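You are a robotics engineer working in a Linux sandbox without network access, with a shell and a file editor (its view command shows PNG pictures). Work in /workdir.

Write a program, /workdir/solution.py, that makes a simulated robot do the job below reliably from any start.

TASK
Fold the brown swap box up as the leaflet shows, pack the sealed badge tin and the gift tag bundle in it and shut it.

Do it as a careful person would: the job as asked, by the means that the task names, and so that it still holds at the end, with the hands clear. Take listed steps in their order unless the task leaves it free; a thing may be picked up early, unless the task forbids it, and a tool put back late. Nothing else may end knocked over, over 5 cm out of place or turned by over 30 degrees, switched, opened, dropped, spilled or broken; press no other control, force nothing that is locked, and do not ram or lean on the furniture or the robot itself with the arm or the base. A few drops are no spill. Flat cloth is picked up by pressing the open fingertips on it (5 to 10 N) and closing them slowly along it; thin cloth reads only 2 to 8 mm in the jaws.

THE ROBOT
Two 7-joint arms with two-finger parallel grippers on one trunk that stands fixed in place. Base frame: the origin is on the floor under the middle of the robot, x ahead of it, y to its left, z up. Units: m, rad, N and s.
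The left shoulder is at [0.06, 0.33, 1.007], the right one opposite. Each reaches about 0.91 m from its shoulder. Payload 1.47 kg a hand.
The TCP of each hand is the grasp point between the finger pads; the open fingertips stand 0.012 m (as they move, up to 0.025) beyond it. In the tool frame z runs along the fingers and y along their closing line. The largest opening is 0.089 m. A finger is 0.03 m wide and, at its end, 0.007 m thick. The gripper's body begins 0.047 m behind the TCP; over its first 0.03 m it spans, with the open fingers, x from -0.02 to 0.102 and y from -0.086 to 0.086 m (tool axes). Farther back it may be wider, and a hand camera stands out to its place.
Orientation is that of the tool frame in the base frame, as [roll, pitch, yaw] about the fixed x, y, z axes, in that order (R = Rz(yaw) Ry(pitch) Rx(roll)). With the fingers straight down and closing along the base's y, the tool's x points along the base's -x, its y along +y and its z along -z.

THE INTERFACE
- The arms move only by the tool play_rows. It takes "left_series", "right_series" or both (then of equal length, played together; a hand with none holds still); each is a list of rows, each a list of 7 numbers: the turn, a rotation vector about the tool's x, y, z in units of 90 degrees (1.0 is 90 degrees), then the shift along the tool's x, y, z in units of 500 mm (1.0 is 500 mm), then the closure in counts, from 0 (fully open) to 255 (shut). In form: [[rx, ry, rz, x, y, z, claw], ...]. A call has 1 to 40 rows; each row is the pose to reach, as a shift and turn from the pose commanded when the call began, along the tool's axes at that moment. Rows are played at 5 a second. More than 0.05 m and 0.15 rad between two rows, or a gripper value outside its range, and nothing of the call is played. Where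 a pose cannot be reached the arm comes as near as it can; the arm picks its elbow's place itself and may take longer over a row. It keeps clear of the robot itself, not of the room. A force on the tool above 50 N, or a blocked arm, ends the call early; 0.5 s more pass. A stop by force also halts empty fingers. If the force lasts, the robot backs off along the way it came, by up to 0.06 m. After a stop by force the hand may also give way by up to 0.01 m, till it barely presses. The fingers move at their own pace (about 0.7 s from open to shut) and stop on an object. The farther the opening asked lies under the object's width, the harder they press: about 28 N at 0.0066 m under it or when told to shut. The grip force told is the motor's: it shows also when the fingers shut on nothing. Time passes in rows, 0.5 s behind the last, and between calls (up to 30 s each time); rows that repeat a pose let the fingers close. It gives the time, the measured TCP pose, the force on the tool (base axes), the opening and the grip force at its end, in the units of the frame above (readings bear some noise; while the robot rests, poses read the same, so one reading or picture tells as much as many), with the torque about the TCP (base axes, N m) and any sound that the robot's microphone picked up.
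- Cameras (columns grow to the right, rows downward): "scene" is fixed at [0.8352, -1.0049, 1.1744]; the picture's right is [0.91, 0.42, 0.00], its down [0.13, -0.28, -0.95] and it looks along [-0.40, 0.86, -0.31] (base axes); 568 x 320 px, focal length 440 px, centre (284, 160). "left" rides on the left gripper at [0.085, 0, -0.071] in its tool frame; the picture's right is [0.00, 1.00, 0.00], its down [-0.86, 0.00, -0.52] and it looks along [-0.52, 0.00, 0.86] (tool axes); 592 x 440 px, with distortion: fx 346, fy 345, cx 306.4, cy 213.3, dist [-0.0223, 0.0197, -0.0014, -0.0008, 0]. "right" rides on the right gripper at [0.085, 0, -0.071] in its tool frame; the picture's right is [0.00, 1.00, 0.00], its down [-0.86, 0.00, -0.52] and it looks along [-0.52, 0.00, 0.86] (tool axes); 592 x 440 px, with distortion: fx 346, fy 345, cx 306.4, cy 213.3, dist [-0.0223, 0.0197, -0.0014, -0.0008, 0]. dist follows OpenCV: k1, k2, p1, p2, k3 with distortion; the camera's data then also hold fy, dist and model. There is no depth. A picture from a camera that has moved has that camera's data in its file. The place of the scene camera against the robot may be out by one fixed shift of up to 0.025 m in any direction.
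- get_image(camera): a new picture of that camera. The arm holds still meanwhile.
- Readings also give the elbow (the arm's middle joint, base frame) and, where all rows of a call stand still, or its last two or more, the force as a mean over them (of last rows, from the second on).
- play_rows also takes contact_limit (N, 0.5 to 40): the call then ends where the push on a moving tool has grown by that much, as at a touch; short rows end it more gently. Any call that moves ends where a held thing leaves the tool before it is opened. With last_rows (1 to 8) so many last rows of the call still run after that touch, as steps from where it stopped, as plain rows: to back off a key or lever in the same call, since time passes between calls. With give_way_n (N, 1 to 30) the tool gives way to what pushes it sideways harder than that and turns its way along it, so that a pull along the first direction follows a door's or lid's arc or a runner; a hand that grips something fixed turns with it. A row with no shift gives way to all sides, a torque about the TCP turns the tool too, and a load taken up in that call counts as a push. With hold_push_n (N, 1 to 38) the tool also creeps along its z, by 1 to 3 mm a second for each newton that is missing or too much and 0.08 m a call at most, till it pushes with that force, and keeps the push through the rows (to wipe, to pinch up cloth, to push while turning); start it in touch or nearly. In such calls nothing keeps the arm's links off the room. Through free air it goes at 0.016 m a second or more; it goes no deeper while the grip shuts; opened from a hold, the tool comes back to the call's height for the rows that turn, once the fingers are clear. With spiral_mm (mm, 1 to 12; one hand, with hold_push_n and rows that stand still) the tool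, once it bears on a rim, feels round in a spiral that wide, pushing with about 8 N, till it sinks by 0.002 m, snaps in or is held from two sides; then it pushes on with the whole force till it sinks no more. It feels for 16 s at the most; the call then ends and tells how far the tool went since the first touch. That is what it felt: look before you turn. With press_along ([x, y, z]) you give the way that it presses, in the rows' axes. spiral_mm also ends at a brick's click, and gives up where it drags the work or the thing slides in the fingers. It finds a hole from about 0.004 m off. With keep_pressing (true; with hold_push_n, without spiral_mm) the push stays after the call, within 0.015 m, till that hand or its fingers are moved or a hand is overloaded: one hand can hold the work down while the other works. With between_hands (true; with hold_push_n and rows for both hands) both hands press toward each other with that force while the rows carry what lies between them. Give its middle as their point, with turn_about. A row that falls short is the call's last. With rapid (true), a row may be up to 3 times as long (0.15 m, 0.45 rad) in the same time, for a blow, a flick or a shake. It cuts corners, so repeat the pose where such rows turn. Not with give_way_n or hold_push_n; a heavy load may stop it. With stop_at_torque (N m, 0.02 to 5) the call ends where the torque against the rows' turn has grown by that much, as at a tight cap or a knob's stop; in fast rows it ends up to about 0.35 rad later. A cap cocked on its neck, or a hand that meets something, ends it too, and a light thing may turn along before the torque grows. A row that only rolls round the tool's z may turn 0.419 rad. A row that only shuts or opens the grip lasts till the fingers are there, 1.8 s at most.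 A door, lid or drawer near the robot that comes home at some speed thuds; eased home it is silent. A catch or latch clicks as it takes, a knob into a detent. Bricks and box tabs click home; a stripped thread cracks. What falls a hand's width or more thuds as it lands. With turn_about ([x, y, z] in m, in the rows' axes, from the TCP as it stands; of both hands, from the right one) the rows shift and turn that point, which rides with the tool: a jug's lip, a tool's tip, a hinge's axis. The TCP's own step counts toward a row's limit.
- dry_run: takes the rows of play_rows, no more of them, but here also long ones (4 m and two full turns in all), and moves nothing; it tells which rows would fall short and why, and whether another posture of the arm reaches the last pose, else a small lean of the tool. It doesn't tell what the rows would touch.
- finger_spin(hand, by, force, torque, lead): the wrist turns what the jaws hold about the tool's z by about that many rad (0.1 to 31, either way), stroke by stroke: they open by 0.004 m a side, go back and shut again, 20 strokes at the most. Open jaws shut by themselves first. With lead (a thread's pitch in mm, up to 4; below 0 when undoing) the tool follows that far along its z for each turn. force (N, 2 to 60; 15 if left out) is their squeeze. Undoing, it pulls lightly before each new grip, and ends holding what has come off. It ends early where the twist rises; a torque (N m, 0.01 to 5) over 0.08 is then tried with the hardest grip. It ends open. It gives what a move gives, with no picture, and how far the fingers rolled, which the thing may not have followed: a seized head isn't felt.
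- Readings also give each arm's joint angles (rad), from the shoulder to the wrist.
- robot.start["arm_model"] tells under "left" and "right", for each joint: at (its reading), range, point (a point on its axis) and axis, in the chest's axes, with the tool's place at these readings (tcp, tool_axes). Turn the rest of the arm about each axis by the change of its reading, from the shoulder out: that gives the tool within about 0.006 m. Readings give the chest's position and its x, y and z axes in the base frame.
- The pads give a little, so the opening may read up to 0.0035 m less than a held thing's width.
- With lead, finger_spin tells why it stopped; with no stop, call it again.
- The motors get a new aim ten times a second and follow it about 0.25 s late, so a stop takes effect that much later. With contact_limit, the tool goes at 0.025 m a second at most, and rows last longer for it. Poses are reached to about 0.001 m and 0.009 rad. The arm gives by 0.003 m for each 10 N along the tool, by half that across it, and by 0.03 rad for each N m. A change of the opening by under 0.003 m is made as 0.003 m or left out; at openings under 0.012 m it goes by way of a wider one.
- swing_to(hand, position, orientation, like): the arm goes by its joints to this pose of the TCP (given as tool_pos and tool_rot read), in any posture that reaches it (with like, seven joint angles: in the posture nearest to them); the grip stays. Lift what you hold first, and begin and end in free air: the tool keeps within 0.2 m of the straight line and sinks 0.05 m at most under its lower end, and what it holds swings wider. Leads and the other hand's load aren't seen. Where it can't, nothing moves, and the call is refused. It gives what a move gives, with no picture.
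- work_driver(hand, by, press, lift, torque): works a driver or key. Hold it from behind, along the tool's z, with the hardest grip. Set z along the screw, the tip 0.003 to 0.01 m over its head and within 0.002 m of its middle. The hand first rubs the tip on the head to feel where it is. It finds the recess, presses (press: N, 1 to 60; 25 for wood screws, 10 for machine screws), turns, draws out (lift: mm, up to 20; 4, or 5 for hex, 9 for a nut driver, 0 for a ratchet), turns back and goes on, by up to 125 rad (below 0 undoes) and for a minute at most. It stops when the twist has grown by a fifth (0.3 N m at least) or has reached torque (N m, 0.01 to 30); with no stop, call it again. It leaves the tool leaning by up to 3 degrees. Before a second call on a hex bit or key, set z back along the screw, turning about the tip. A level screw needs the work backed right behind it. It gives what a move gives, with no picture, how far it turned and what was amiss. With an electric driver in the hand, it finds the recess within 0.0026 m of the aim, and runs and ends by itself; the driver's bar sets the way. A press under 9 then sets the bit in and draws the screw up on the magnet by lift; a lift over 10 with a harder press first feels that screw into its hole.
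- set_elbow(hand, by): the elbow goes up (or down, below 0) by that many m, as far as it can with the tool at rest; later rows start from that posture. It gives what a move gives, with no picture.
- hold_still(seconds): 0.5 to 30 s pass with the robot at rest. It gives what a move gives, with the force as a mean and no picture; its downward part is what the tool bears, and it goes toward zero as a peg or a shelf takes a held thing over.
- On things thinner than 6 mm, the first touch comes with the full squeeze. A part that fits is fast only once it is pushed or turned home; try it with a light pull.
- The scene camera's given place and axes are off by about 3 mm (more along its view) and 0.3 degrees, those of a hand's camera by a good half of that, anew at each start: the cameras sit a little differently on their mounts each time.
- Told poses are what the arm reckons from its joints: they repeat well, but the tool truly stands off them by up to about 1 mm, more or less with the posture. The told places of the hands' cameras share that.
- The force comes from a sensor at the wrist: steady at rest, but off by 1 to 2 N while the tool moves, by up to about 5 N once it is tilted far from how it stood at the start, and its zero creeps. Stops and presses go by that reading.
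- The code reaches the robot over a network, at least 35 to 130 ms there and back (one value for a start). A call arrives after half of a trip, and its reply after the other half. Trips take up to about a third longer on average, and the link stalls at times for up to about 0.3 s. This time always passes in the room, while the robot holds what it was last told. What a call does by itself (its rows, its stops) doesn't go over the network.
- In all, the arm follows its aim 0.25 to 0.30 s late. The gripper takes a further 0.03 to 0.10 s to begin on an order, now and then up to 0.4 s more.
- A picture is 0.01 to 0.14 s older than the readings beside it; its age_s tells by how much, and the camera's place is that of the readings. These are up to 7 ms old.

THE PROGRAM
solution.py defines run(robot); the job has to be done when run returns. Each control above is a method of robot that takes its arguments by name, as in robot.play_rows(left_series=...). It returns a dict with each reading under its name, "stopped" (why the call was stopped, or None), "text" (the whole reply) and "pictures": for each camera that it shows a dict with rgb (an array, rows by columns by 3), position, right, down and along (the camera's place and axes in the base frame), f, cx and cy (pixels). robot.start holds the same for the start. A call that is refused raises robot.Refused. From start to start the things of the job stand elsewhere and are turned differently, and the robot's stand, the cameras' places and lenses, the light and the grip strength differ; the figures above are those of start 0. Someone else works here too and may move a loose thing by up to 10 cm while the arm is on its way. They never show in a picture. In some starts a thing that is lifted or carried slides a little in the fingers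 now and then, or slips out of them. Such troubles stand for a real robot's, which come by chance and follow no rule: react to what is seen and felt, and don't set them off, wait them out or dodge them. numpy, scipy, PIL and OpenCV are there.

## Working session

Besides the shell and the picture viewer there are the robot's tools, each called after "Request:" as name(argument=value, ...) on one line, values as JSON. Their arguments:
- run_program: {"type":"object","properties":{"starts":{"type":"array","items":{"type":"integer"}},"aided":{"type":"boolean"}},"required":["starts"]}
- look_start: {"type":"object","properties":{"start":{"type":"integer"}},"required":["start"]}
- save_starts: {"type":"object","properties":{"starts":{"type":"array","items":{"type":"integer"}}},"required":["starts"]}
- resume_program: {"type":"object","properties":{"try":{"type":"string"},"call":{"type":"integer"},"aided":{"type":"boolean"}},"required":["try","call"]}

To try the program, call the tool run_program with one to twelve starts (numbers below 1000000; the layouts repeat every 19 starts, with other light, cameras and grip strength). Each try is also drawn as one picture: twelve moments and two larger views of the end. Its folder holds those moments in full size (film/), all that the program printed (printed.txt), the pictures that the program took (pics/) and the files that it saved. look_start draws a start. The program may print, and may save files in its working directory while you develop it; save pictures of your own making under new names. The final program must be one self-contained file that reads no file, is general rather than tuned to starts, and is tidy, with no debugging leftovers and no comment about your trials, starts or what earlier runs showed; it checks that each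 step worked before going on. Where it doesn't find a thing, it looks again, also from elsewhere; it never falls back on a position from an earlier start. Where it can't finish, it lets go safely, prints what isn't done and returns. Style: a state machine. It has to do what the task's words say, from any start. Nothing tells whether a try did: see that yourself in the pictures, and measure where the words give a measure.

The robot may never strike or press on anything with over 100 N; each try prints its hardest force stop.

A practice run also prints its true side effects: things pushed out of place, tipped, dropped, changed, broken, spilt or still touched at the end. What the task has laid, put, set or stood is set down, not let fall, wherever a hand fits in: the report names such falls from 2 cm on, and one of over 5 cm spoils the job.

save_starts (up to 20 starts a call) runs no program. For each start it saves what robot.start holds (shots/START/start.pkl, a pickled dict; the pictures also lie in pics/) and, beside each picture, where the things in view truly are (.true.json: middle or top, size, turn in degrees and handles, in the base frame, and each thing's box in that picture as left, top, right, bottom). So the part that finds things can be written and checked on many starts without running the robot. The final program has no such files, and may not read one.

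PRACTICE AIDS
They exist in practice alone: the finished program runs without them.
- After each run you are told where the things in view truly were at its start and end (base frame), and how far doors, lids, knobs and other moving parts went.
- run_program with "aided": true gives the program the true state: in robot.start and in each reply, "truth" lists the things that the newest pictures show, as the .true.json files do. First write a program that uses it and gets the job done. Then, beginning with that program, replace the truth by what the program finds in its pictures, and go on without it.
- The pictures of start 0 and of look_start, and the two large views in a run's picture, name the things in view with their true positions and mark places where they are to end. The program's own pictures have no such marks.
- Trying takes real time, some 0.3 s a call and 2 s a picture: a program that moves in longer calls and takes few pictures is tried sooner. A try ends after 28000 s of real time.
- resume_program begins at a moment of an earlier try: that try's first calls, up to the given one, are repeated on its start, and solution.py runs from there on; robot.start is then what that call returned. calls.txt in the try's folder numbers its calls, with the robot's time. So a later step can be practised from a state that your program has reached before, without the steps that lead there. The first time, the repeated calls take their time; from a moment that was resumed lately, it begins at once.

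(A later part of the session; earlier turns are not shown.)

Request:
run_program(starts=[114,115,116,117,118,119,120,121,122,123])

```text
start 114: the program ran to its end; ended at 1191 s after 557 calls; force stops 0; side effects: none; picture: runs/099_start114/film.png
truly, at the start (base frame, m): brown swap box middle [0.55, -0.074, 0.736], turned -10.0 degrees; sealed badge tin middle [0.772, -0.238, 0.743], turned 100.0 degrees; brown swap box inside top [0.55, -0.073, 0.738], turned -10.0 degrees; gift tag bundle middle [0.59, 0.212, 0.746], turned 131.0 degrees; brown swap box left lid wing middle [0.496, 0.132, 0.737], turned to 0.0 degrees (shut 90.0, open 0.0); brown swap box left back ear middle [0.47, 0.039, 0.736], turned to 0.0 degrees (shut 90.0, open 0.0); brown swap box lid middle [0.582, 0.114, 0.737], turned to 0.0 degrees (shut 90.0, open 0.0); brown swap box lid flap middle [0.598, 0.201, 0.736], turned to -0.0 degrees (shut 90.0, open 0.0); brown swap box inner wall middle [0.524, -0.22, 0.736], turned to 0.0 degrees (shut 90.0, open 0.0); brown swap box left front ear middle [0.436, -0.156, 0.736], turned to 0.0 degrees (shut 90.0, open 0.0); brown swap box back wall middle [0.566, 0.022, 0.736], turned to 0.0 degrees (shut 90.0, open 0.0); brown swap box wall top middle [0.528, -0.196, 0.736], turned to 0.0 degrees (shut 90.0, open 0.0); tape measure case middle [0.354, -0.099, 0.771], turned -30.0 degrees; brown swap box front wall middle [0.533, -0.171, 0.736], turned to 0.0 degrees (shut 90.0, open 0.0); brown swap box left side middle [0.453, -0.058, 0.736], turned to 0.0 degrees (shut 90.0, open 0.0); brown swap box right lid wing middle [0.67, 0.102, 0.737], turned to 0.0 degrees (shut 90.0, open 0.0)
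truly, at the end (base frame, m): brown swap box inside top [0.532, -0.126, 0.738], turned 7.0 degrees
truly, parts that move: brown swap box left lid wing turns from 90 (shut) to 0 (open) degrees: 0 at the start, 0 to 159.8 on the way, 87.9 at the end; brown swap box left back ear turns from 90 (shut) to 0 (open) degrees: 0 at the start, -14.7 to 94.3 on the way, 89.4 at the end; brown swap box lid turns from 90 (shut) to 0 (open) degrees: 0 at the start, -1 to 94.2 on the way, 94.2 at the end; brown swap box lid flap turns from 90 (shut) to 0 (open) degrees: -0 at the start, -1.3 to 108 on the way, 85.5 at the end; brown swap box inner wall turns from 90 (shut) to 0 (open) degrees: 0 at the start, 0 to 117.6 on the way, 91.9 at the end; brown swap box left front ear turns from 90 (shut) to 0 (open) degrees: 0 at the start, -14.7 to 90.9 on the way, 89.5 at the end; brown swap box back wall turns from 90 (shut) to 0 (open) degrees: 0 at the start, -1.4 to 90.6 on the way, 87.7 at the end; brown swap box wall top turns from 90 (shut) to 0 (open) degrees: 0 at the start, -1.1 to 88 on the way, 87.1 at the end
The box is folded, packed and shut.

start 115: the program ran to its end; ended at 1506 s after 690 calls; force stops 0; side effects: none; picture: runs/099_start115/film.png
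truly, at the start (base frame, m): brown swap box middle [0.546, 0.045, 0.737], turned -35.0 degrees; sealed badge tin middle [0.757, -0.054, 0.743], turned 149.0 degrees; brown swap box inside top [0.547, 0.047, 0.738], turned -35.0 degrees; gift tag bundle middle [0.573, 0.302, 0.746], turned -123.0 degrees; brown swap box left back ear middle [0.521, 0.181, 0.737], turned to 0.0 degrees (shut 90.0, open 0.0); brown swap box left lid wing middle [0.584, 0.255, 0.736], turned to -0.0 degrees (shut 90.0, open 0.0); brown swap box left side middle [0.465, 0.102, 0.737], turned to -0.0 degrees (shut 90.0, open 0.0); tape measure case middle [0.319, 0.007, 0.771], turned -30.0 degrees; brown swap box inner wall middle [0.461, -0.076, 0.737], turned to 0.0 degrees (shut 90.0, open 0.0); brown swap box lid middle [0.655, 0.202, 0.737], turned to -0.0 degrees (shut 90.0, open 0.0); brown swap box back wall middle [0.602, 0.126, 0.737], turned to 0.0 degrees (shut 90.0, open 0.0); brown swap box wall top middle [0.475, -0.056, 0.737], turned to 0.0 degrees (shut 90.0, open 0.0); brown swap box front wall middle [0.489, -0.035, 0.737], turned to -0.0 degrees (shut 90.0, open 0.0); brown swap box left front ear middle [0.408, 0.019, 0.737], turned to -0.0 degrees (shut 90.0, open 0.0); brown swap box lid flap middle [0.706, 0.275, 0.737], turned to 0.0 degrees (shut 90.0, open 0.0); brown swap box right front ear middle [0.568, -0.093, 0.736], turned to 0.0 degrees (shut 90.0, open 0.0)
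truly, at the end (base frame, m): brown swap box middle [0.546, -0.035, 0.736], turned 21.0 degrees; brown swap box inside top [0.545, -0.033, 0.738], turned 21.0 degrees
truly, parts that move: brown swap box left back ear turns from 90 (shut) to 0 (open) degrees: 0 at the start, -15.7 to 94.4 on the way, 89.4 at the end; brown swap box left lid wing turns from 90 (shut) to 0 (open) degrees: -0 at the start, -0 to 172 on the way, 94.7 at the end; brown swap box left side turns from 90 (shut) to 0 (open) degrees: -0 at the start, -0 to 142.5 on the way, 89.4 at the end; brown swap box inner wall turns from 90 (shut) to 0 (open) degrees: 0 at the start, 0 to 120.2 on the way, 92.8 at the end; brown swap box lid turns from 90 (shut) to 0 (open) degrees: -0 at the start, -0.5 to 93.8 on the way, 93.8 at the end; brown swap box back wall turns from 90 (shut) to 0 (open) degrees: 0 at the start, -1.4 to 90.6 on the way, 88.8 at the end; brown swap box wall top turns from 90 (shut) to 0 (open) degrees: 0 at the start, -0.1 to 87.8 on the way, 86.2 at the end; brown swap box front wall turns from 90 (shut) to 0 (open) degrees: -0 at the start, -0.1 to 90.7 on the way, 89.3 at the end
The box is folded, packed and shut.

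start 116: the program ran to its end; ended at 1374 s after 645 calls; force stops 0; side effects: none; picture: runs/099_start116/film.png
truly, at the start (base frame, m): brown swap box middle [0.6, 0.011, 0.736], turned -30.0 degrees; sealed badge tin middle [0.878, -0.064, 0.743], turned 90.0 degrees; brown swap box inside top [0.601, 0.012, 0.738], turned -30.0 degrees; gift tag bundle middle [0.476, 0.162, 0.743], turned -24.0 degrees; brown swap box inner wall middle [0.526, -0.117, 0.736], turned to 0.0 degrees (shut 90.0, open 0.0); brown swap box wall top middle [0.538, -0.096, 0.736], turned to 0.0 degrees (shut 90.0, open 0.0); brown swap box front wall middle [0.551, -0.074, 0.736], turned to -0.0 degrees (shut 90.0, open 0.0); brown swap box right front ear middle [0.635, -0.125, 0.736], turned to -0.0 degrees (shut 90.0, open 0.0); brown swap box left front ear middle [0.465, -0.027, 0.736], turned to -0.0 degrees (shut 90.0, open 0.0); brown swap box right side middle [0.685, -0.038, 0.736], turned to 0.0 degrees (shut 90.0, open 0.0); tape measure case middle [0.389, 0.007, 0.771], turned -30.0 degrees; brown swap box left side middle [0.515, 0.06, 0.736], turned to 0.0 degrees (shut 90.0, open 0.0); brown swap box left back ear middle [0.564, 0.144, 0.736], turned to 0.0 degrees (shut 90.0, open 0.0); brown swap box left lid wing middle [0.62, 0.223, 0.736], turned to 0.0 degrees (shut 90.0, open 0.0); brown swap box back wall middle [0.649, 0.096, 0.736], turned to -0.0 degrees (shut 90.0, open 0.0); brown swap box right back ear middle [0.733, 0.046, 0.736], turned to 0.0 degrees (shut 90.0, open 0.0)
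truly, at the end (base frame, m): brown swap box inside top [0.591, 0.149, 0.738], turned 20.0 degrees
truly, parts that move: brown swap box inner wall turns from 90 (shut) to 0 (open) degrees: 0 at the start, 0 to 121.5 on the way, 93.5 at the end; brown swap box wall top turns from 90 (shut) to 0 (open) degrees: 0 at the start, 0 to 86.8 on the way, 85.6 at the end; brown swap box front wall turns from 90 (shut) to 0 (open) degrees: -0 at the start, -0.1 to 90.7 on the way, 89.3 at the end; brown swap box right front ear turns from 90 (shut) to 0 (open) degrees: -0 at the start, -6.4 to 90.9 on the way, 89.5 at the end; brown swap box left front ear turns from 90 (shut) to 0 (open) degrees: -0 at the start, -20.1 to 90.9 on the way, 89.5 at the end; brown swap box right side turns from 90 (shut) to 0 (open) degrees: 0 at the start, 0 to 138.2 on the way, 89.5 at the end; brown swap box left side turns from 90 (shut) to 0 (open) degrees: 0 at the start, 0 to 143.7 on the way, 89.5 at the end; brown swap box left back ear turns from 90 (shut) to 0 (open) degrees: 0 at the start, -20.1 to 96.2 on the way, 89.4 at the end
Trying to pack the tags: stopped in row 9 (right hand): the held thing left the tool; the commanded pose is now the measured one
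The box is folded, packed and shut.

start 117: the program ran to its end; ended at 1334 s after 629 calls; force stops 0; side effects: none; picture: runs/099_start117/film.png
truly, at the start (base frame, m): brown swap box middle [0.555, 0.085, 0.736], turned -27.0 degrees; sealed badge tin middle [0.729, -0.003, 0.743], turned 113.0 degrees; brown swap box inside top [0.556, 0.087, 0.738], turned -27.0 degrees; gift tag bundle middle [0.5, 0.278, 0.745], turned 62.0 degrees; brown swap box left back ear middle [0.514, 0.217, 0.736], turned to -0.0 degrees (shut 90.0, open 0.0); brown swap box left lid wing middle [0.567, 0.298, 0.736], turned to -0.0 degrees (shut 90.0, open 0.0); brown swap box left side middle [0.468, 0.13, 0.736], turned to -0.0 degrees (shut 90.0, open 0.0); brown swap box inner wall middle [0.487, -0.046, 0.736], turned to -0.0 degrees (shut 90.0, open 0.0); brown swap box wall top middle [0.499, -0.024, 0.736], turned to -0.0 degrees (shut 90.0, open 0.0); brown swap box back wall middle [0.601, 0.172, 0.736], turned to -0.0 degrees (shut 90.0, open 0.0); brown swap box lid middle [0.644, 0.255, 0.736], turned to 0.0 degrees (shut 90.0, open 0.0); tape measure case middle [0.354, 0.042, 0.771], turned -30.0 degrees; brown swap box front wall middle [0.51, -0.002, 0.736], turned to -0.0 degrees (shut 90.0, open 0.0); brown swap box right front ear middle [0.596, -0.049, 0.736], turned to -0.0 degrees (shut 90.0, open 0.0); brown swap box left front ear middle [0.422, 0.041, 0.736], turned to -0.0 degrees (shut 90.0, open 0.0); brown swap box lid flap middle [0.685, 0.333, 0.736], turned to 0.0 degrees (shut 90.0, open 0.0)
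truly, at the end (base frame, m): brown swap box middle [0.544, 0.054, 0.736], turned 21.0 degrees; brown swap box inside top [0.544, 0.056, 0.738], turned 21.0 degrees
truly, parts that move: brown swap box left back ear turns from 90 (shut) to 0 (open) degrees: -0 at the start, -13.4 to 94.5 on the way, 89.4 at the end; brown swap box left lid wing turns from 90 (shut) to 0 (open) degrees: -0 at the start, -0.1 to 162.3 on the way, 88.7 at the end; brown swap box left side turns from 90 (shut) to 0 (open) degrees: -0 at the start, -0 to 141.6 on the way, 89.1 at the end; brown swap box inner wall turns from 90 (shut) to 0 (open) degrees: -0 at the start, -0 to 136.3 on the way, 95 at the end; brown swap box wall top turns from 90 (shut) to 0 (open) degrees: -0 at the start, -0.6 to 85.9 on the way, 84.1 at the end; brown swap box back wall turns from 90 (shut) to 0 (open) degrees: -0 at the start, -1.6 to 90.6 on the way, 87.1 at the end; brown swap box lid turns from 90 (shut) to 0 (open) degrees: 0 at the start, -0.4 to 93.2 on the way, 93.2 at the end; brown swap box front wall turns from 90 (shut) to 0 (open) degrees: -0 at the start, -0.1 to 90.7 on the way, 89.3 at the end
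The box is folded, packed and shut.

start 118: the program ran to its end; ended at 1399 s after 651 calls; force stops 0; side effects: none; picture: runs/099_start118/film.png
truly, at the start (base frame, m): brown swap box middle [0.5, -0.249, 0.737], turned 116.0 degrees; sealed badge tin middle [0.473, -0.531, 0.743], turned 149.0 degrees; brown swap box inside top [0.499, -0.25, 0.738], turned 116.0 degrees; gift tag bundle middle [0.523, -0.057, 0.743], turned 17.0 degrees; brown swap box right front ear middle [0.547, -0.117, 0.737], turned to -0.0 degrees (shut 90.0, open 0.0); brown swap box right side middle [0.457, -0.161, 0.737], turned to -0.0 degrees (shut 90.0, open 0.0); brown swap box wall top middle [0.611, -0.195, 0.737], turned to -0.0 degrees (shut 90.0, open 0.0); brown swap box inner wall middle [0.633, -0.184, 0.737], turned to 0.0 degrees (shut 90.0, open 0.0); brown swap box front wall middle [0.588, -0.206, 0.737], turned to -0.2 degrees (shut 90.0, open 0.0); felt pen middle [0.544, -0.616, 0.86], turned -91.0 degrees; brown swap box right back ear middle [0.369, -0.204, 0.737], turned to 0.0 degrees (shut 90.0, open 0.0); tape measure case middle [0.28, -0.121, 0.771], turned -75.0 degrees; felt pen middle [0.534, -0.668, 0.86], turned -90.0 degrees; brown swap box left lid wing middle [0.365, -0.414, 0.737], turned to 0.0 degrees (shut 90.0, open 0.0); felt pen middle [0.596, -0.626, 0.86], turned -90.0 degrees; brown swap box left back ear middle [0.456, -0.38, 0.737], turned to 0.0 degrees (shut 90.0, open 0.0)
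truly, at the end (base frame, m): brown swap box inside top [0.547, -0.127, 0.738], turned 168.0 degrees; felt pen middle [0.544, -0.616, 0.86], turned -91.0 degrees; felt pen middle [0.534, -0.668, 0.86], turned -90.0 degrees; felt pen middle [0.596, -0.626, 0.86], turned -90.0 degrees; black caddy cup middle [0.565, -0.647, 0.827], turned -90.0 degrees; felt pen middle [0.586, -0.678, 0.86], turned -91.0 degrees; black caddy cup middle [0.536, -0.753, 0.827], turned -90.0 degrees; felt pen middle [0.651, -0.645, 0.86], turned -91.0 degrees; felt pen middle [0.641, -0.697, 0.86], turned -90.0 degrees; turning tool caddy basket middle [0.604, -0.715, 0.804], turned to -0.0 degrees (shut 0.0, open 360.0)
truly, parts that move: brown swap box right front ear turns from 90 (shut) to 0 (open) degrees: -0 at the start, -15.6 to 90.9 on the way, 89.5 at the end; brown swap box right side turns from 90 (shut) to 0 (open) degrees: -0 at the start, -0 to 142.6 on the way, 90.1 at the end; brown swap box wall top turns from 90 (shut) to 0 (open) degrees: -0 at the start, -0.6 to 86.6 on the way, 84.8 at the end; brown swap box inner wall turns from 90 (shut) to 0 (open) degrees: 0 at the start, 0 to 131.7 on the way, 94.2 at the end; brown swap box front wall turns from 90 (shut) to 0 (open) degrees: -0.2 at the start, -0.2 to 90.7 on the way, 89.3 at the end; brown swap box right back ear turns from 90 (shut) to 0 (open) degrees: 0 at the start, -15.6 to 102.4 on the way, 89.4 at the end; brown swap box left lid wing turns from 90 (shut) to 0 (open) degrees: 0 at the start, 0 to 169.1 on the way, 95.4 at the end; brown swap box left back ear turns from 90 (shut) to 0 (open) degrees: 0 at the start, -8.1 to 94.8 on the way, 89.4 at the end
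The box is folded, packed and shut.

start 119: the program ran to its end; ended at 1357 s after 652 calls; force stops 0; side effects: none; picture: runs/099_start119/film.png
truly, at the start (base frame, m): brown swap box middle [0.606, 0.158, 0.736], turned -22.0 degrees; sealed badge tin middle [0.838, -0.064, 0.743], turned 157.0 degrees; brown swap box inside top [0.606, 0.16, 0.738], turned -22.0 degrees; gift tag bundle middle [0.639, 0.344, 0.746], turned 30.0 degrees; brown swap box left back ear middle [0.55, 0.285, 0.737], turned to 0.0 degrees (shut 90.0, open 0.0); brown swap box left side middle [0.514, 0.194, 0.736], turned to 0.0 degrees (shut 90.0, open 0.0); brown swap box left lid wing middle [0.595, 0.371, 0.736], turned to 0.0 degrees (shut 90.0, open 0.0); tape measure case middle [0.389, 0.077, 0.771], turned -30.0 degrees; brown swap box left front ear middle [0.478, 0.101, 0.736], turned to 0.0 degrees (shut 90.0, open 0.0); brown swap box back wall middle [0.642, 0.249, 0.736], turned to -0.0 degrees (shut 90.0, open 0.0); brown swap box lid middle [0.676, 0.336, 0.736], turned to 0.0 degrees (shut 90.0, open 0.0); brown swap box front wall middle [0.569, 0.067, 0.736], turned to -0.0 degrees (shut 90.0, open 0.0); brown swap box wall top middle [0.56, 0.043, 0.736], turned to -0.0 degrees (shut 90.0, open 0.0); brown swap box inner wall middle [0.551, 0.021, 0.736], turned to 0.0 degrees (shut 90.0, open 0.0); brown swap box right back ear middle [0.733, 0.213, 0.736], turned to 0.0 degrees (shut 90.0, open 0.0); brown swap box right side middle [0.697, 0.122, 0.736], turned to -0.0 degrees (shut 90.0, open 0.0)
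truly, at the end (base frame, m): brown swap box inside top [0.59, 0.09, 0.738], turned 14.0 degrees
truly, parts that move: brown swap box left back ear turns from 90 (shut) to 0 (open) degrees: 0 at the start, -14.4 to 95.7 on the way, 89.4 at the end; brown swap box left side turns from 90 (shut) to 0 (open) degrees: 0 at the start, 0 to 142 on the way, 89.2 at the end; brown swap box left lid wing turns from 90 (shut) to 0 (open) degrees: 0 at the start, 0 to 163.9 on the way, 91.3 at the end; brown swap box left front ear turns from 90 (shut) to 0 (open) degrees: 0 at the start, -14.4 to 90.9 on the way, 89.5 at the end; brown swap box back wall turns from 90 (shut) to 0 (open) degrees: -0 at the start, -1.3 to 90.6 on the way, 88.3 at the end; brown swap box lid turns from 90 (shut) to 0 (open) degrees: 0 at the start, -1 to 93.2 on the way, 93.2 at the end; brown swap box front wall turns from 90 (shut) to 0 (open) degrees: -0 at the start, -0.1 to 90.7 on the way, 89.3 at the end; brown swap box wall top turns from 90 (shut) to 0 (open) degrees: -0 at the start, -0 to 86 on the way, 84.4 at the end
The box is folded, packed and shut.

start 120: the program ran to its end; ended at 720 s after 335 calls; force stops 0; side effects: none; picture: runs/099_start120/film.png
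truly, at the start (base frame, m): brown swap box middle [0.553, -0.165, 0.737], turned -148.0 degrees; sealed badge tin middle [0.821, -0.133, 0.743], turned -95.0 degrees; brown swap box inside top [0.554, -0.166, 0.738], turned -148.0 degrees; gift tag bundle middle [0.563, 0.135, 0.743], turned 98.0 degrees; brown swap box right back ear middle [0.521, -0.299, 0.737], turned to 0.0 degrees (shut 90.0, open 0.0); brown swap box right side middle [0.47, -0.216, 0.737], turned to -0.0 degrees (shut 90.0, open 0.0); brown swap box right lid wing middle [0.581, -0.376, 0.737], turned to 0.0 degrees (shut 90.0, open 0.0); brown swap box back wall middle [0.605, -0.248, 0.737], turned to 0.0 degrees (shut 90.0, open 0.0); brown swap box right front ear middle [0.417, -0.131, 0.737], turned to -0.0 degrees (shut 90.0, open 0.0); brown swap box lid middle [0.654, -0.327, 0.737], turned to 0.0 degrees (shut 90.0, open 0.0); tape measure case middle [0.354, -0.099, 0.771], turned -30.0 degrees; brown swap box front wall middle [0.501, -0.081, 0.737], turned to -0.2 degrees (shut 90.0, open 0.0); brown swap box inner wall middle [0.475, -0.039, 0.737], turned to 0.0 degrees (shut 90.0, open 0.0); brown swap box wall top middle [0.488, -0.06, 0.737], turned to -0.0 degrees (shut 90.0, open 0.0); brown swap box left back ear middle [0.688, -0.196, 0.737], turned to 0.0 degrees (shut 90.0, open 0.0); brown swap box left front ear middle [0.584, -0.028, 0.737], turned to -0.0 degrees (shut 90.0, open 0.0)
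truly, at the end (base frame, m): brown swap box middle [0.55, -0.172, 0.737], turned 178.0 degrees; sealed badge tin middle [0.821, -0.133, 0.743], turned -95.0 degrees; brown swap box inside top [0.55, -0.174, 0.738], turned 178.0 degrees; gift tag bundle middle [0.563, 0.135, 0.743], turned 98.0 degrees; brown swap box right lid wing middle [0.456, -0.363, 0.737], turned to 0.1 degrees (shut 90.0, open 0.0); brown swap box lid flap middle [0.541, -0.452, 0.737], turned to 0.1 degrees (shut 90.0, open 0.0)
truly, parts that move: brown swap box right back ear turns from 90 (shut) to 0 (open) degrees: 0 at the start, -10.4 to 0.2 on the way, -0.3 at the end; brown swap box right side turns from 90 (shut) to 0 (open) degrees: -0 at the start, -0 to 140.2 on the way, 62.2 at the end; brown swap box right lid wing turns from 90 (shut) to 0 (open) degrees: 0 at the start, 0 to 0.1 on the way, 0.1 at the end; brown swap box back wall turns from 90 (shut) to 0 (open) degrees: 0 at the start, 0 to 0.1 on the way, -0 at the end; brown swap box right front ear turns from 90 (shut) to 0 (open) degrees: -0 at the start, -10.5 to 83.3 on the way, 83.2 at the end; brown swap box lid turns from 90 (shut) to 0 (open) degrees: 0 at the start, -0.2 to 0 on the way, -0 at the end; brown swap box front wall turns from 90 (shut) to 0 (open) degrees: -0.2 at the start, -0.2 to 0.1 on the way, 0.1 at the end; brown swap box inner wall turns from 90 (shut) to 0 (open) degrees: 0 at the start, 0 to 0 on the way, 0 at the end
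The try to fold the front ears in did not hold.
Trying to fold the front ears in: the box is not where it was
The try to fold the front ears in did not hold.
The try to fold the front ears in did not hold.
The try to fold the front ears in did not hold.
The try to fold the front ears in did not hold.
The try to fold the front ears in did not hold.
The try to fold the front ears in did not hold.
Not done: fold the front ears in; fold the back ears in; raise the front wall; roll the inner wall in; press the tabs home; raise the back wall; fold the left wing; fold the right wing; fold the flap; pack the tags; pack the tin; shut the lid.

start 121: the program ran to its end; ended at 1362 s after 623 calls; force stops 0; side effects: none; picture: runs/099_start121/film.png
truly, at the start (base frame, m): brown swap box middle [0.599, -0.119, 0.737], turned -32.0 degrees; sealed badge tin middle [0.828, -0.063, 0.743], turned -57.0 degrees; brown swap box inside top [0.6, -0.117, 0.738], turned -32.0 degrees; gift tag bundle middle [0.621, 0.287, 0.743], turned -26.0 degrees; brown swap box left front ear middle [0.463, -0.151, 0.737], turned to -0.0 degrees (shut 90.0, open 0.0); brown swap box wall top middle [0.533, -0.223, 0.737], turned to -0.0 degrees (shut 90.0, open 0.0); brown swap box inner wall middle [0.52, -0.243, 0.737], turned to 0.0 degrees (shut 90.0, open 0.0); brown swap box front wall middle [0.547, -0.202, 0.737], turned to -0.2 degrees (shut 90.0, open 0.0); brown swap box left side middle [0.516, -0.066, 0.737], turned to -0.0 degrees (shut 90.0, open 0.0); tape measure case middle [0.319, 0.007, 0.771], turned -30.0 degrees; brown swap box right front ear middle [0.628, -0.256, 0.737], turned to -0.0 degrees (shut 90.0, open 0.0); brown swap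 box left back ear middle [0.569, 0.016, 0.737], turned to 0.0 degrees (shut 90.0, open 0.0); brown swap box right side middle [0.682, -0.171, 0.737], turned to -0.0 degrees (shut 90.0, open 0.0); brown swap box back wall middle [0.652, -0.036, 0.737], turned to 0.0 degrees (shut 90.0, open 0.0); brown swap box left lid wing middle [0.629, 0.092, 0.737], turned to 0.0 degrees (shut 90.0, open 0.0); brown swap box right back ear middle [0.734, -0.089, 0.737], turned to 0.0 degrees (shut 90.0, open 0.0)
truly, at the end (base frame, m): brown swap box inside top [0.56, 0.011, 0.738], turned 19.0 degrees
truly, parts that move: brown swap box left front ear turns from 90 (shut) to 0 (open) degrees: -0 at the start, -24.3 to 90.9 on the way, 89.5 at the end; brown swap box wall top turns from 90 (shut) to 0 (open) degrees: -0 at the start, -0 to 86.8 on the way, 86.2 at the end; brown swap box inner wall turns from 90 (shut) to 0 (open) degrees: 0 at the start, 0 to 117.3 on the way, 92.9 at the end; brown swap box front wall turns from 90 (shut) to 0 (open) degrees: -0.2 at the start, -0.2 to 90.7 on the way, 89.3 at the end; brown swap box left side turns from 90 (shut) to 0 (open) degrees: -0 at the start, -0 to 145.4 on the way, 89.5 at the end; brown swap box right front ear turns from 90 (shut) to 0 (open) degrees: -0 at the start, -6.5 to 90.9 on the way, 89.5 at the end; brown swap box left back ear turns from 90 (shut) to 0 (open) degrees: 0 at the start, -24.3 to 92.9 on the way, 89.4 at the end; brown swap box right side turns from 90 (shut) to 0 (open) degrees: -0 at the start, -0 to 138.2 on the way, 89.5 at the end
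The box is folded, packed and shut.

start 122: the program ran to its end; ended at 1387 s after 655 calls; force stops 2, the hardest at 50 N; side effects: none; picture: runs/099_start122/film.png
truly, at the start (base frame, m): brown swap box middle [0.525, 0.1, 0.736], turned -39.0 degrees; sealed badge tin middle [0.788, -0.113, 0.743], turned 87.0 degrees; brown swap box inside top [0.526, 0.102, 0.738], turned -39.0 degrees; gift tag bundle middle [0.622, 0.253, 0.746], turned -51.0 degrees; brown swap box left back ear middle [0.51, 0.238, 0.737], turned to 0.0 degrees (shut 90.0, open 0.0); brown swap box left side middle [0.449, 0.162, 0.736], turned to 0.0 degrees (shut 90.0, open 0.0); brown swap box left lid wing middle [0.578, 0.307, 0.736], turned to 0.0 degrees (shut 90.0, open 0.0); brown swap box back wall middle [0.587, 0.177, 0.736], turned to -0.0 degrees (shut 90.0, open 0.0); brown swap box lid middle [0.645, 0.249, 0.736], turned to 0.0 degrees (shut 90.0, open 0.0); brown swap box inner wall middle [0.432, -0.014, 0.736], turned to 0.0 degrees (shut 90.0, open 0.0); brown swap box left front ear middle [0.386, 0.084, 0.736], turned to 0.0 degrees (shut 90.0, open 0.0); tape measure case middle [0.319, 0.007, 0.771], turned -30.0 degrees; brown swap box right front ear middle [0.538, -0.039, 0.736], turned to -0.0 degrees (shut 90.0, open 0.0); brown swap box wall top middle [0.447, 0.005, 0.736], turned to 0.0 degrees (shut 90.0, open 0.0); brown swap box front wall middle [0.463, 0.024, 0.736], turned to -0.0 degrees (shut 90.0, open 0.0); brown swap box lid flap middle [0.701, 0.318, 0.736], turned to 0.0 degrees (shut 90.0, open 0.0)
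truly, at the end (base frame, m): brown swap box inside top [0.579, 0.09, 0.738], turned 19.0 degrees
truly, parts that move: brown swap box left back ear turns from 90 (shut) to 0 (open) degrees: 0 at the start, -16 to 102.5 on the way, 89.3 at the end; brown swap box left side turns from 90 (shut) to 0 (open) degrees: 0 at the start, 0 to 142.6 on the way, 89.3 at the end; brown swap box left lid wing turns from 90 (shut) to 0 (open) degrees: 0 at the start, 0 to 164.6 on the way, 90.2 at the end; brown swap box back wall turns from 90 (shut) to 0 (open) degrees: -0 at the start, -1.5 to 90.6 on the way, 87.2 at the end; brown swap box lid turns from 90 (shut) to 0 (open) degrees: 0 at the start, -0.4 to 94.2 on the way, 94.2 at the end; brown swap box inner wall turns from 90 (shut) to 0 (open) degrees: 0 at the start, 0 to 122.5 on the way, 93 at the end; brown swap box left front ear turns from 90 (shut) to 0 (open) degrees: 0 at the start, -16 to 91 on the way, 89.5 at the end; brown swap box right front ear turns from 90 (shut) to 0 (open) degrees: -0 at the start, -6.7 to 91 on the way, 89.5 at the end
Trying to roll the inner wall in: stopped in row 3 (left hand): the force on the tool passed its limit at 50 N (the readings are from after the stop); the commanded pose is now the measured one
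Trying to roll the inner wall in: stopped in row 3 (left hand): the force on the tool passed its limit at 50 N (the readings are from after the stop); the commanded pose is now the measured one
The box is folded, packed and shut.

start 123: the program ran to its end; ended at 1622 s after 775 calls; force stops 0; side effects: none; picture: runs/099_start123/film.png
truly, at the start (base frame, m): brown swap box middle [0.412, -0.348, 0.736], turned -119.0 degrees; sealed badge tin middle [0.675, -0.509, 0.746], turned 61.0 degrees; brown swap box inside top [0.413, -0.349, 0.738], turned -119.0 degrees; gift tag bundle middle [0.469, -0.156, 0.743], turned -70.0 degrees; felt pen middle [0.544, -0.616, 0.86], turned -91.0 degrees; felt pen middle [0.534, -0.668, 0.86], turned -90.0 degrees; felt pen middle [0.596, -0.626, 0.86], turned -90.0 degrees; tape measure case middle [0.28, -0.121, 0.771], turned -75.0 degrees; brown swap box right back ear middle [0.45, -0.481, 0.736], turned to 0.0 degrees (shut 90.0, open 0.0); brown swap box right side middle [0.364, -0.434, 0.736], turned to 0.0 degrees (shut 90.0, open 0.0); felt pen middle [0.586, -0.678, 0.86], turned -91.0 degrees; black caddy cup middle [0.565, -0.647, 0.827], turned -90.0 degrees; brown swap box back wall middle [0.498, -0.395, 0.736], turned to -0.0 degrees (shut 90.0, open 0.0); felt pen middle [0.651, -0.645, 0.86], turned -91.0 degrees; brown swap box right lid wing middle [0.539, -0.519, 0.737], turned to -0.0 degrees (shut 90.0, open 0.0); brown swap box right front ear middle [0.276, -0.386, 0.737], turned to 0.0 degrees (shut 90.0, open 0.0)
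truly, at the end (base frame, m): brown swap box inside top [0.511, -0.125, 0.738], turned 145.0 degrees; felt pen middle [0.534, -0.668, 0.86], turned -90.0 degrees; felt pen middle [0.544, -0.616, 0.86], turned -91.0 degrees; black caddy cup middle [0.536, -0.753, 0.827], turned -90.0 degrees; black caddy cup middle [0.565, -0.647, 0.827], turned -90.0 degrees; felt pen middle [0.586, -0.678, 0.86], turned -91.0 degrees; felt pen middle [0.596, -0.626, 0.86], turned -90.0 degrees
truly, parts that move: brown swap box right back ear turns from 90 (shut) to 0 (open) degrees: 0 at the start, -16.5 to 98.9 on the way, 89.3 at the end; brown swap box right side turns from 90 (shut) to 0 (open) degrees: 0 at the start, 0 to 142.9 on the way, 89.9 at the end; brown swap box back wall turns from 90 (shut) to 0 (open) degrees: -0 at the start, -1.3 to 90.6 on the way, 87.3 at the end; brown swap box right lid wing turns from 90 (shut) to 0 (open) degrees: -0 at the start, -0 to 164.4 on the way, 89.9 at the end; brown swap box right front ear turns from 90 (shut) to 0 (open) degrees: 0 at the start, -16.6 to 90.9 on the way, 89.5 at the end; brown swap box lid turns from 90 (shut) to 0 (open) degrees: 0 at the start, -0.4 to 95.4 on the way, 95.4 at the end; brown swap box left side turns from 90 (shut) to 0 (open) degrees: 0 at the start, 0 to 140.5 on the way, 89.6 at the end; brown swap box left back ear turns from 90 (shut) to 0 (open) degrees: 0 at the start, -11 to 90.1 on the way, 89.3 at the end
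The box is folded, packed and shut.
```

```bash
cd /workdir/dev; ls ../runs/099_start120 ../runs/099_start120/pics | head -80; cat ../runs/099_start120/printed.txt; sed -n 1,400p ../runs/099_start120/calls.txt | cut -c1-170 | sed -n 1,140p
```

```text
../runs/099_start120:
calls.txt
film
film.png
pics
printed.txt
solution.py

../runs/099_start120/pics:
000_left.json
000_left.png
000_right.json
000_right.png
000_scene.json
000_scene.png
002_left.json
002_left.png
005_right.json
005_right.png
009_left.json
009_left.png
012_left.json
012_left.png
017_right.json
017_right.png
020_right.json
020_right.png
046_left.json
046_left.png
050_right.json
050_right.png
057_left.json
057_left.png
063_right.json
063_right.png
083_right.json
083_right.png
100_left.json
100_left.png
104_right.json
104_right.png
108_right.json
108_right.png
120_right.json
120_right.png
124_left.json
124_left.png
128_right.json
128_right.png
134_left.json
134_left.png
153_left.json
153_left.png
169_left.json
169_left.png
172_right.json
172_right.png
175_right.json
175_right.png
181_left.json
181_left.png
203_left.json
203_left.png
206_right.json
206_right.png
210_right.json
210_right.png
213_right.json
213_right.png
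216_left.json
216_left.png
221_right.json
221_right.png
226_left.json
226_left.png
241_left.json
241_left.png
244_right.json
244_right.png
248_right.json
The try to fold the front ears in did not hold.
Trying to fold the front ears in: the box is not where it was
The try to fold the front ears in did not hold.
The try to fold the front ears in did not hold.
The try to fold the front ears in did not hold.
The try to fold the front ears in did not hold.
The try to fold the front ears in did not hold.
The try to fold the front ears in did not hold.
Not done: fold the front ears in; fold the back ears in; raise the front wall; roll the inner wall in; press the tabs home; raise the back wall; fold the left wing; fold the right wing; fold the flap; pack the tags; pack the tin; shut the lid.
1 3.8 s swing_to
2 3.9 s get_image
3 8.2 s swing_to
4 8.3 s get_image
5 14.7 s swing_to
6 19.1 s swing_to
7 19.2 s get_image
8 24.9 s swing_to
9 25.0 s get_image
10 27.4 s swing_to
11 31.1 s swing_to
12 34.1 s swing_to
13 34.2 s get_image
14 37.9 s swing_to
15 38.0 s get_image
16 55.5 s swing_to
17 58.2 s swing_to
18 59.9 s swing_to
19 61.4 s play_rows
20 62.8 s play_rows
21 64.4 s play_rows
22 66.3 s swing_to
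23 67.8 s play_rows
24 69.4 s play_rows
25 71.0 s play_rows
26 75.2 s play_rows
27 76.3 s play_rows
28 77.3 s play_rows
29 78.8 s play_rows
30 81.0 s swing_to
31 82.4 s play_rows
32 83.6 s play_rows
33 87.0 s swing_to
34 88.7 s play_rows
35 88.8 s get_image
36 92.9 s swing_to
37 97.0 s swing_to
38 97.1 s get_image
39 103.5 s swing_to
40 106.2 s swing_to
41 108.6 s swing_to
42 110.0 s play_rows
43 110.1 s get_image
44 111.6 s play_rows
45 113.3 s play_rows
46 116.0 s play_rows
47 120.9 s swing_to
48 121.0 s get_image
49 123.5 s swing_to
50 124.8 s play_rows
51 126.4 s play_rows
52 128.7 s play_rows
53 129.9 s play_rows
54 130.8 s play_rows
55 132.2 s play_rows
56 134.4 s play_rows
57 138.6 s play_rows
58 140.2 s play_rows
59 141.9 s play_rows
60 142.9 s play_rows
61 144.5 s play_rows
62 146.7 s swing_to
63 147.9 s play_rows
64 148.0 s get_image
65 150.8 s swing_to
66 152.1 s play_rows
67 153.7 s play_rows
68 154.9 s play_rows
69 161.0 s play_rows
70 163.6 s play_rows
71 164.8 s play_rows
72 166.2 s play_rows
73 169.9 s swing_to
74 171.9 s play_rows
75 173.5 s play_rows
76 176.7 s swing_to
77 178.1 s play_rows
78 178.2 s get_image
79 182.3 s swing_to
80 186.1 s swing_to
81 186.3 s get_image
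82 200.8 s swing_to
83 201.9 s play_rows
84 202.0 s get_image
85 203.5 s play_rows
86 204.5 s play_rows
87 206.3 s play_rows
88 207.2 s play_rows
89 209.6 s play_rows
90 210.9 s play_rows
91 212.0 s play_rows
92 213.3 s play_rows
93 216.0 s swing_to
94 217.6 s play_rows
95 217.7 s get_image
96 221.7 s swing_to
97 225.7 s swing_to
98 225.8 s get_image
99 231.9 s swing_to
100 233.8 s swing_to
101 235.3 s play_rows
102 235.4 s get_image
103 237.2 s play_rows
104 238.8 s play_rows
105 241.5 s play_rows
106 246.3 s swing_to
107 246.4 s get_image
108 248.5 s swing_to
109 249.8 s play_rows
110 251.3 s play_rows
111 253.4 s play_rows
112 254.7 s play_rows
113 255.5 s play_rows
114 257.0 s play_rows
115 259.2 s play_rows
116 261.4 s play_rows
117 265.7 s play_rows
118 267.3 s play_rows
119 269.0 s play_rows
120 270.1 s play_rows
121 271.7 s play_rows
122 273.5 s swing_to
123 274.8 s play_rows
124 274.9 s get_image
125 276.9 s swing_to
126 277.9 s play_rows
127 279.5 s play_rows
128 280.9 s play_rows
129 286.9 s play_rows
130 289.6 s play_rows
131 290.6 s play_rows
132 292.2 s play_rows
133 294.9 s swing_to
134 297.1 s play_rows
135 299.2 s play_rows
136 300.9 s swing_to
137 302.2 s play_rows
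138 302.3 s get_image
139 306.3 s swing_to
140 310.1 s swing_to
```

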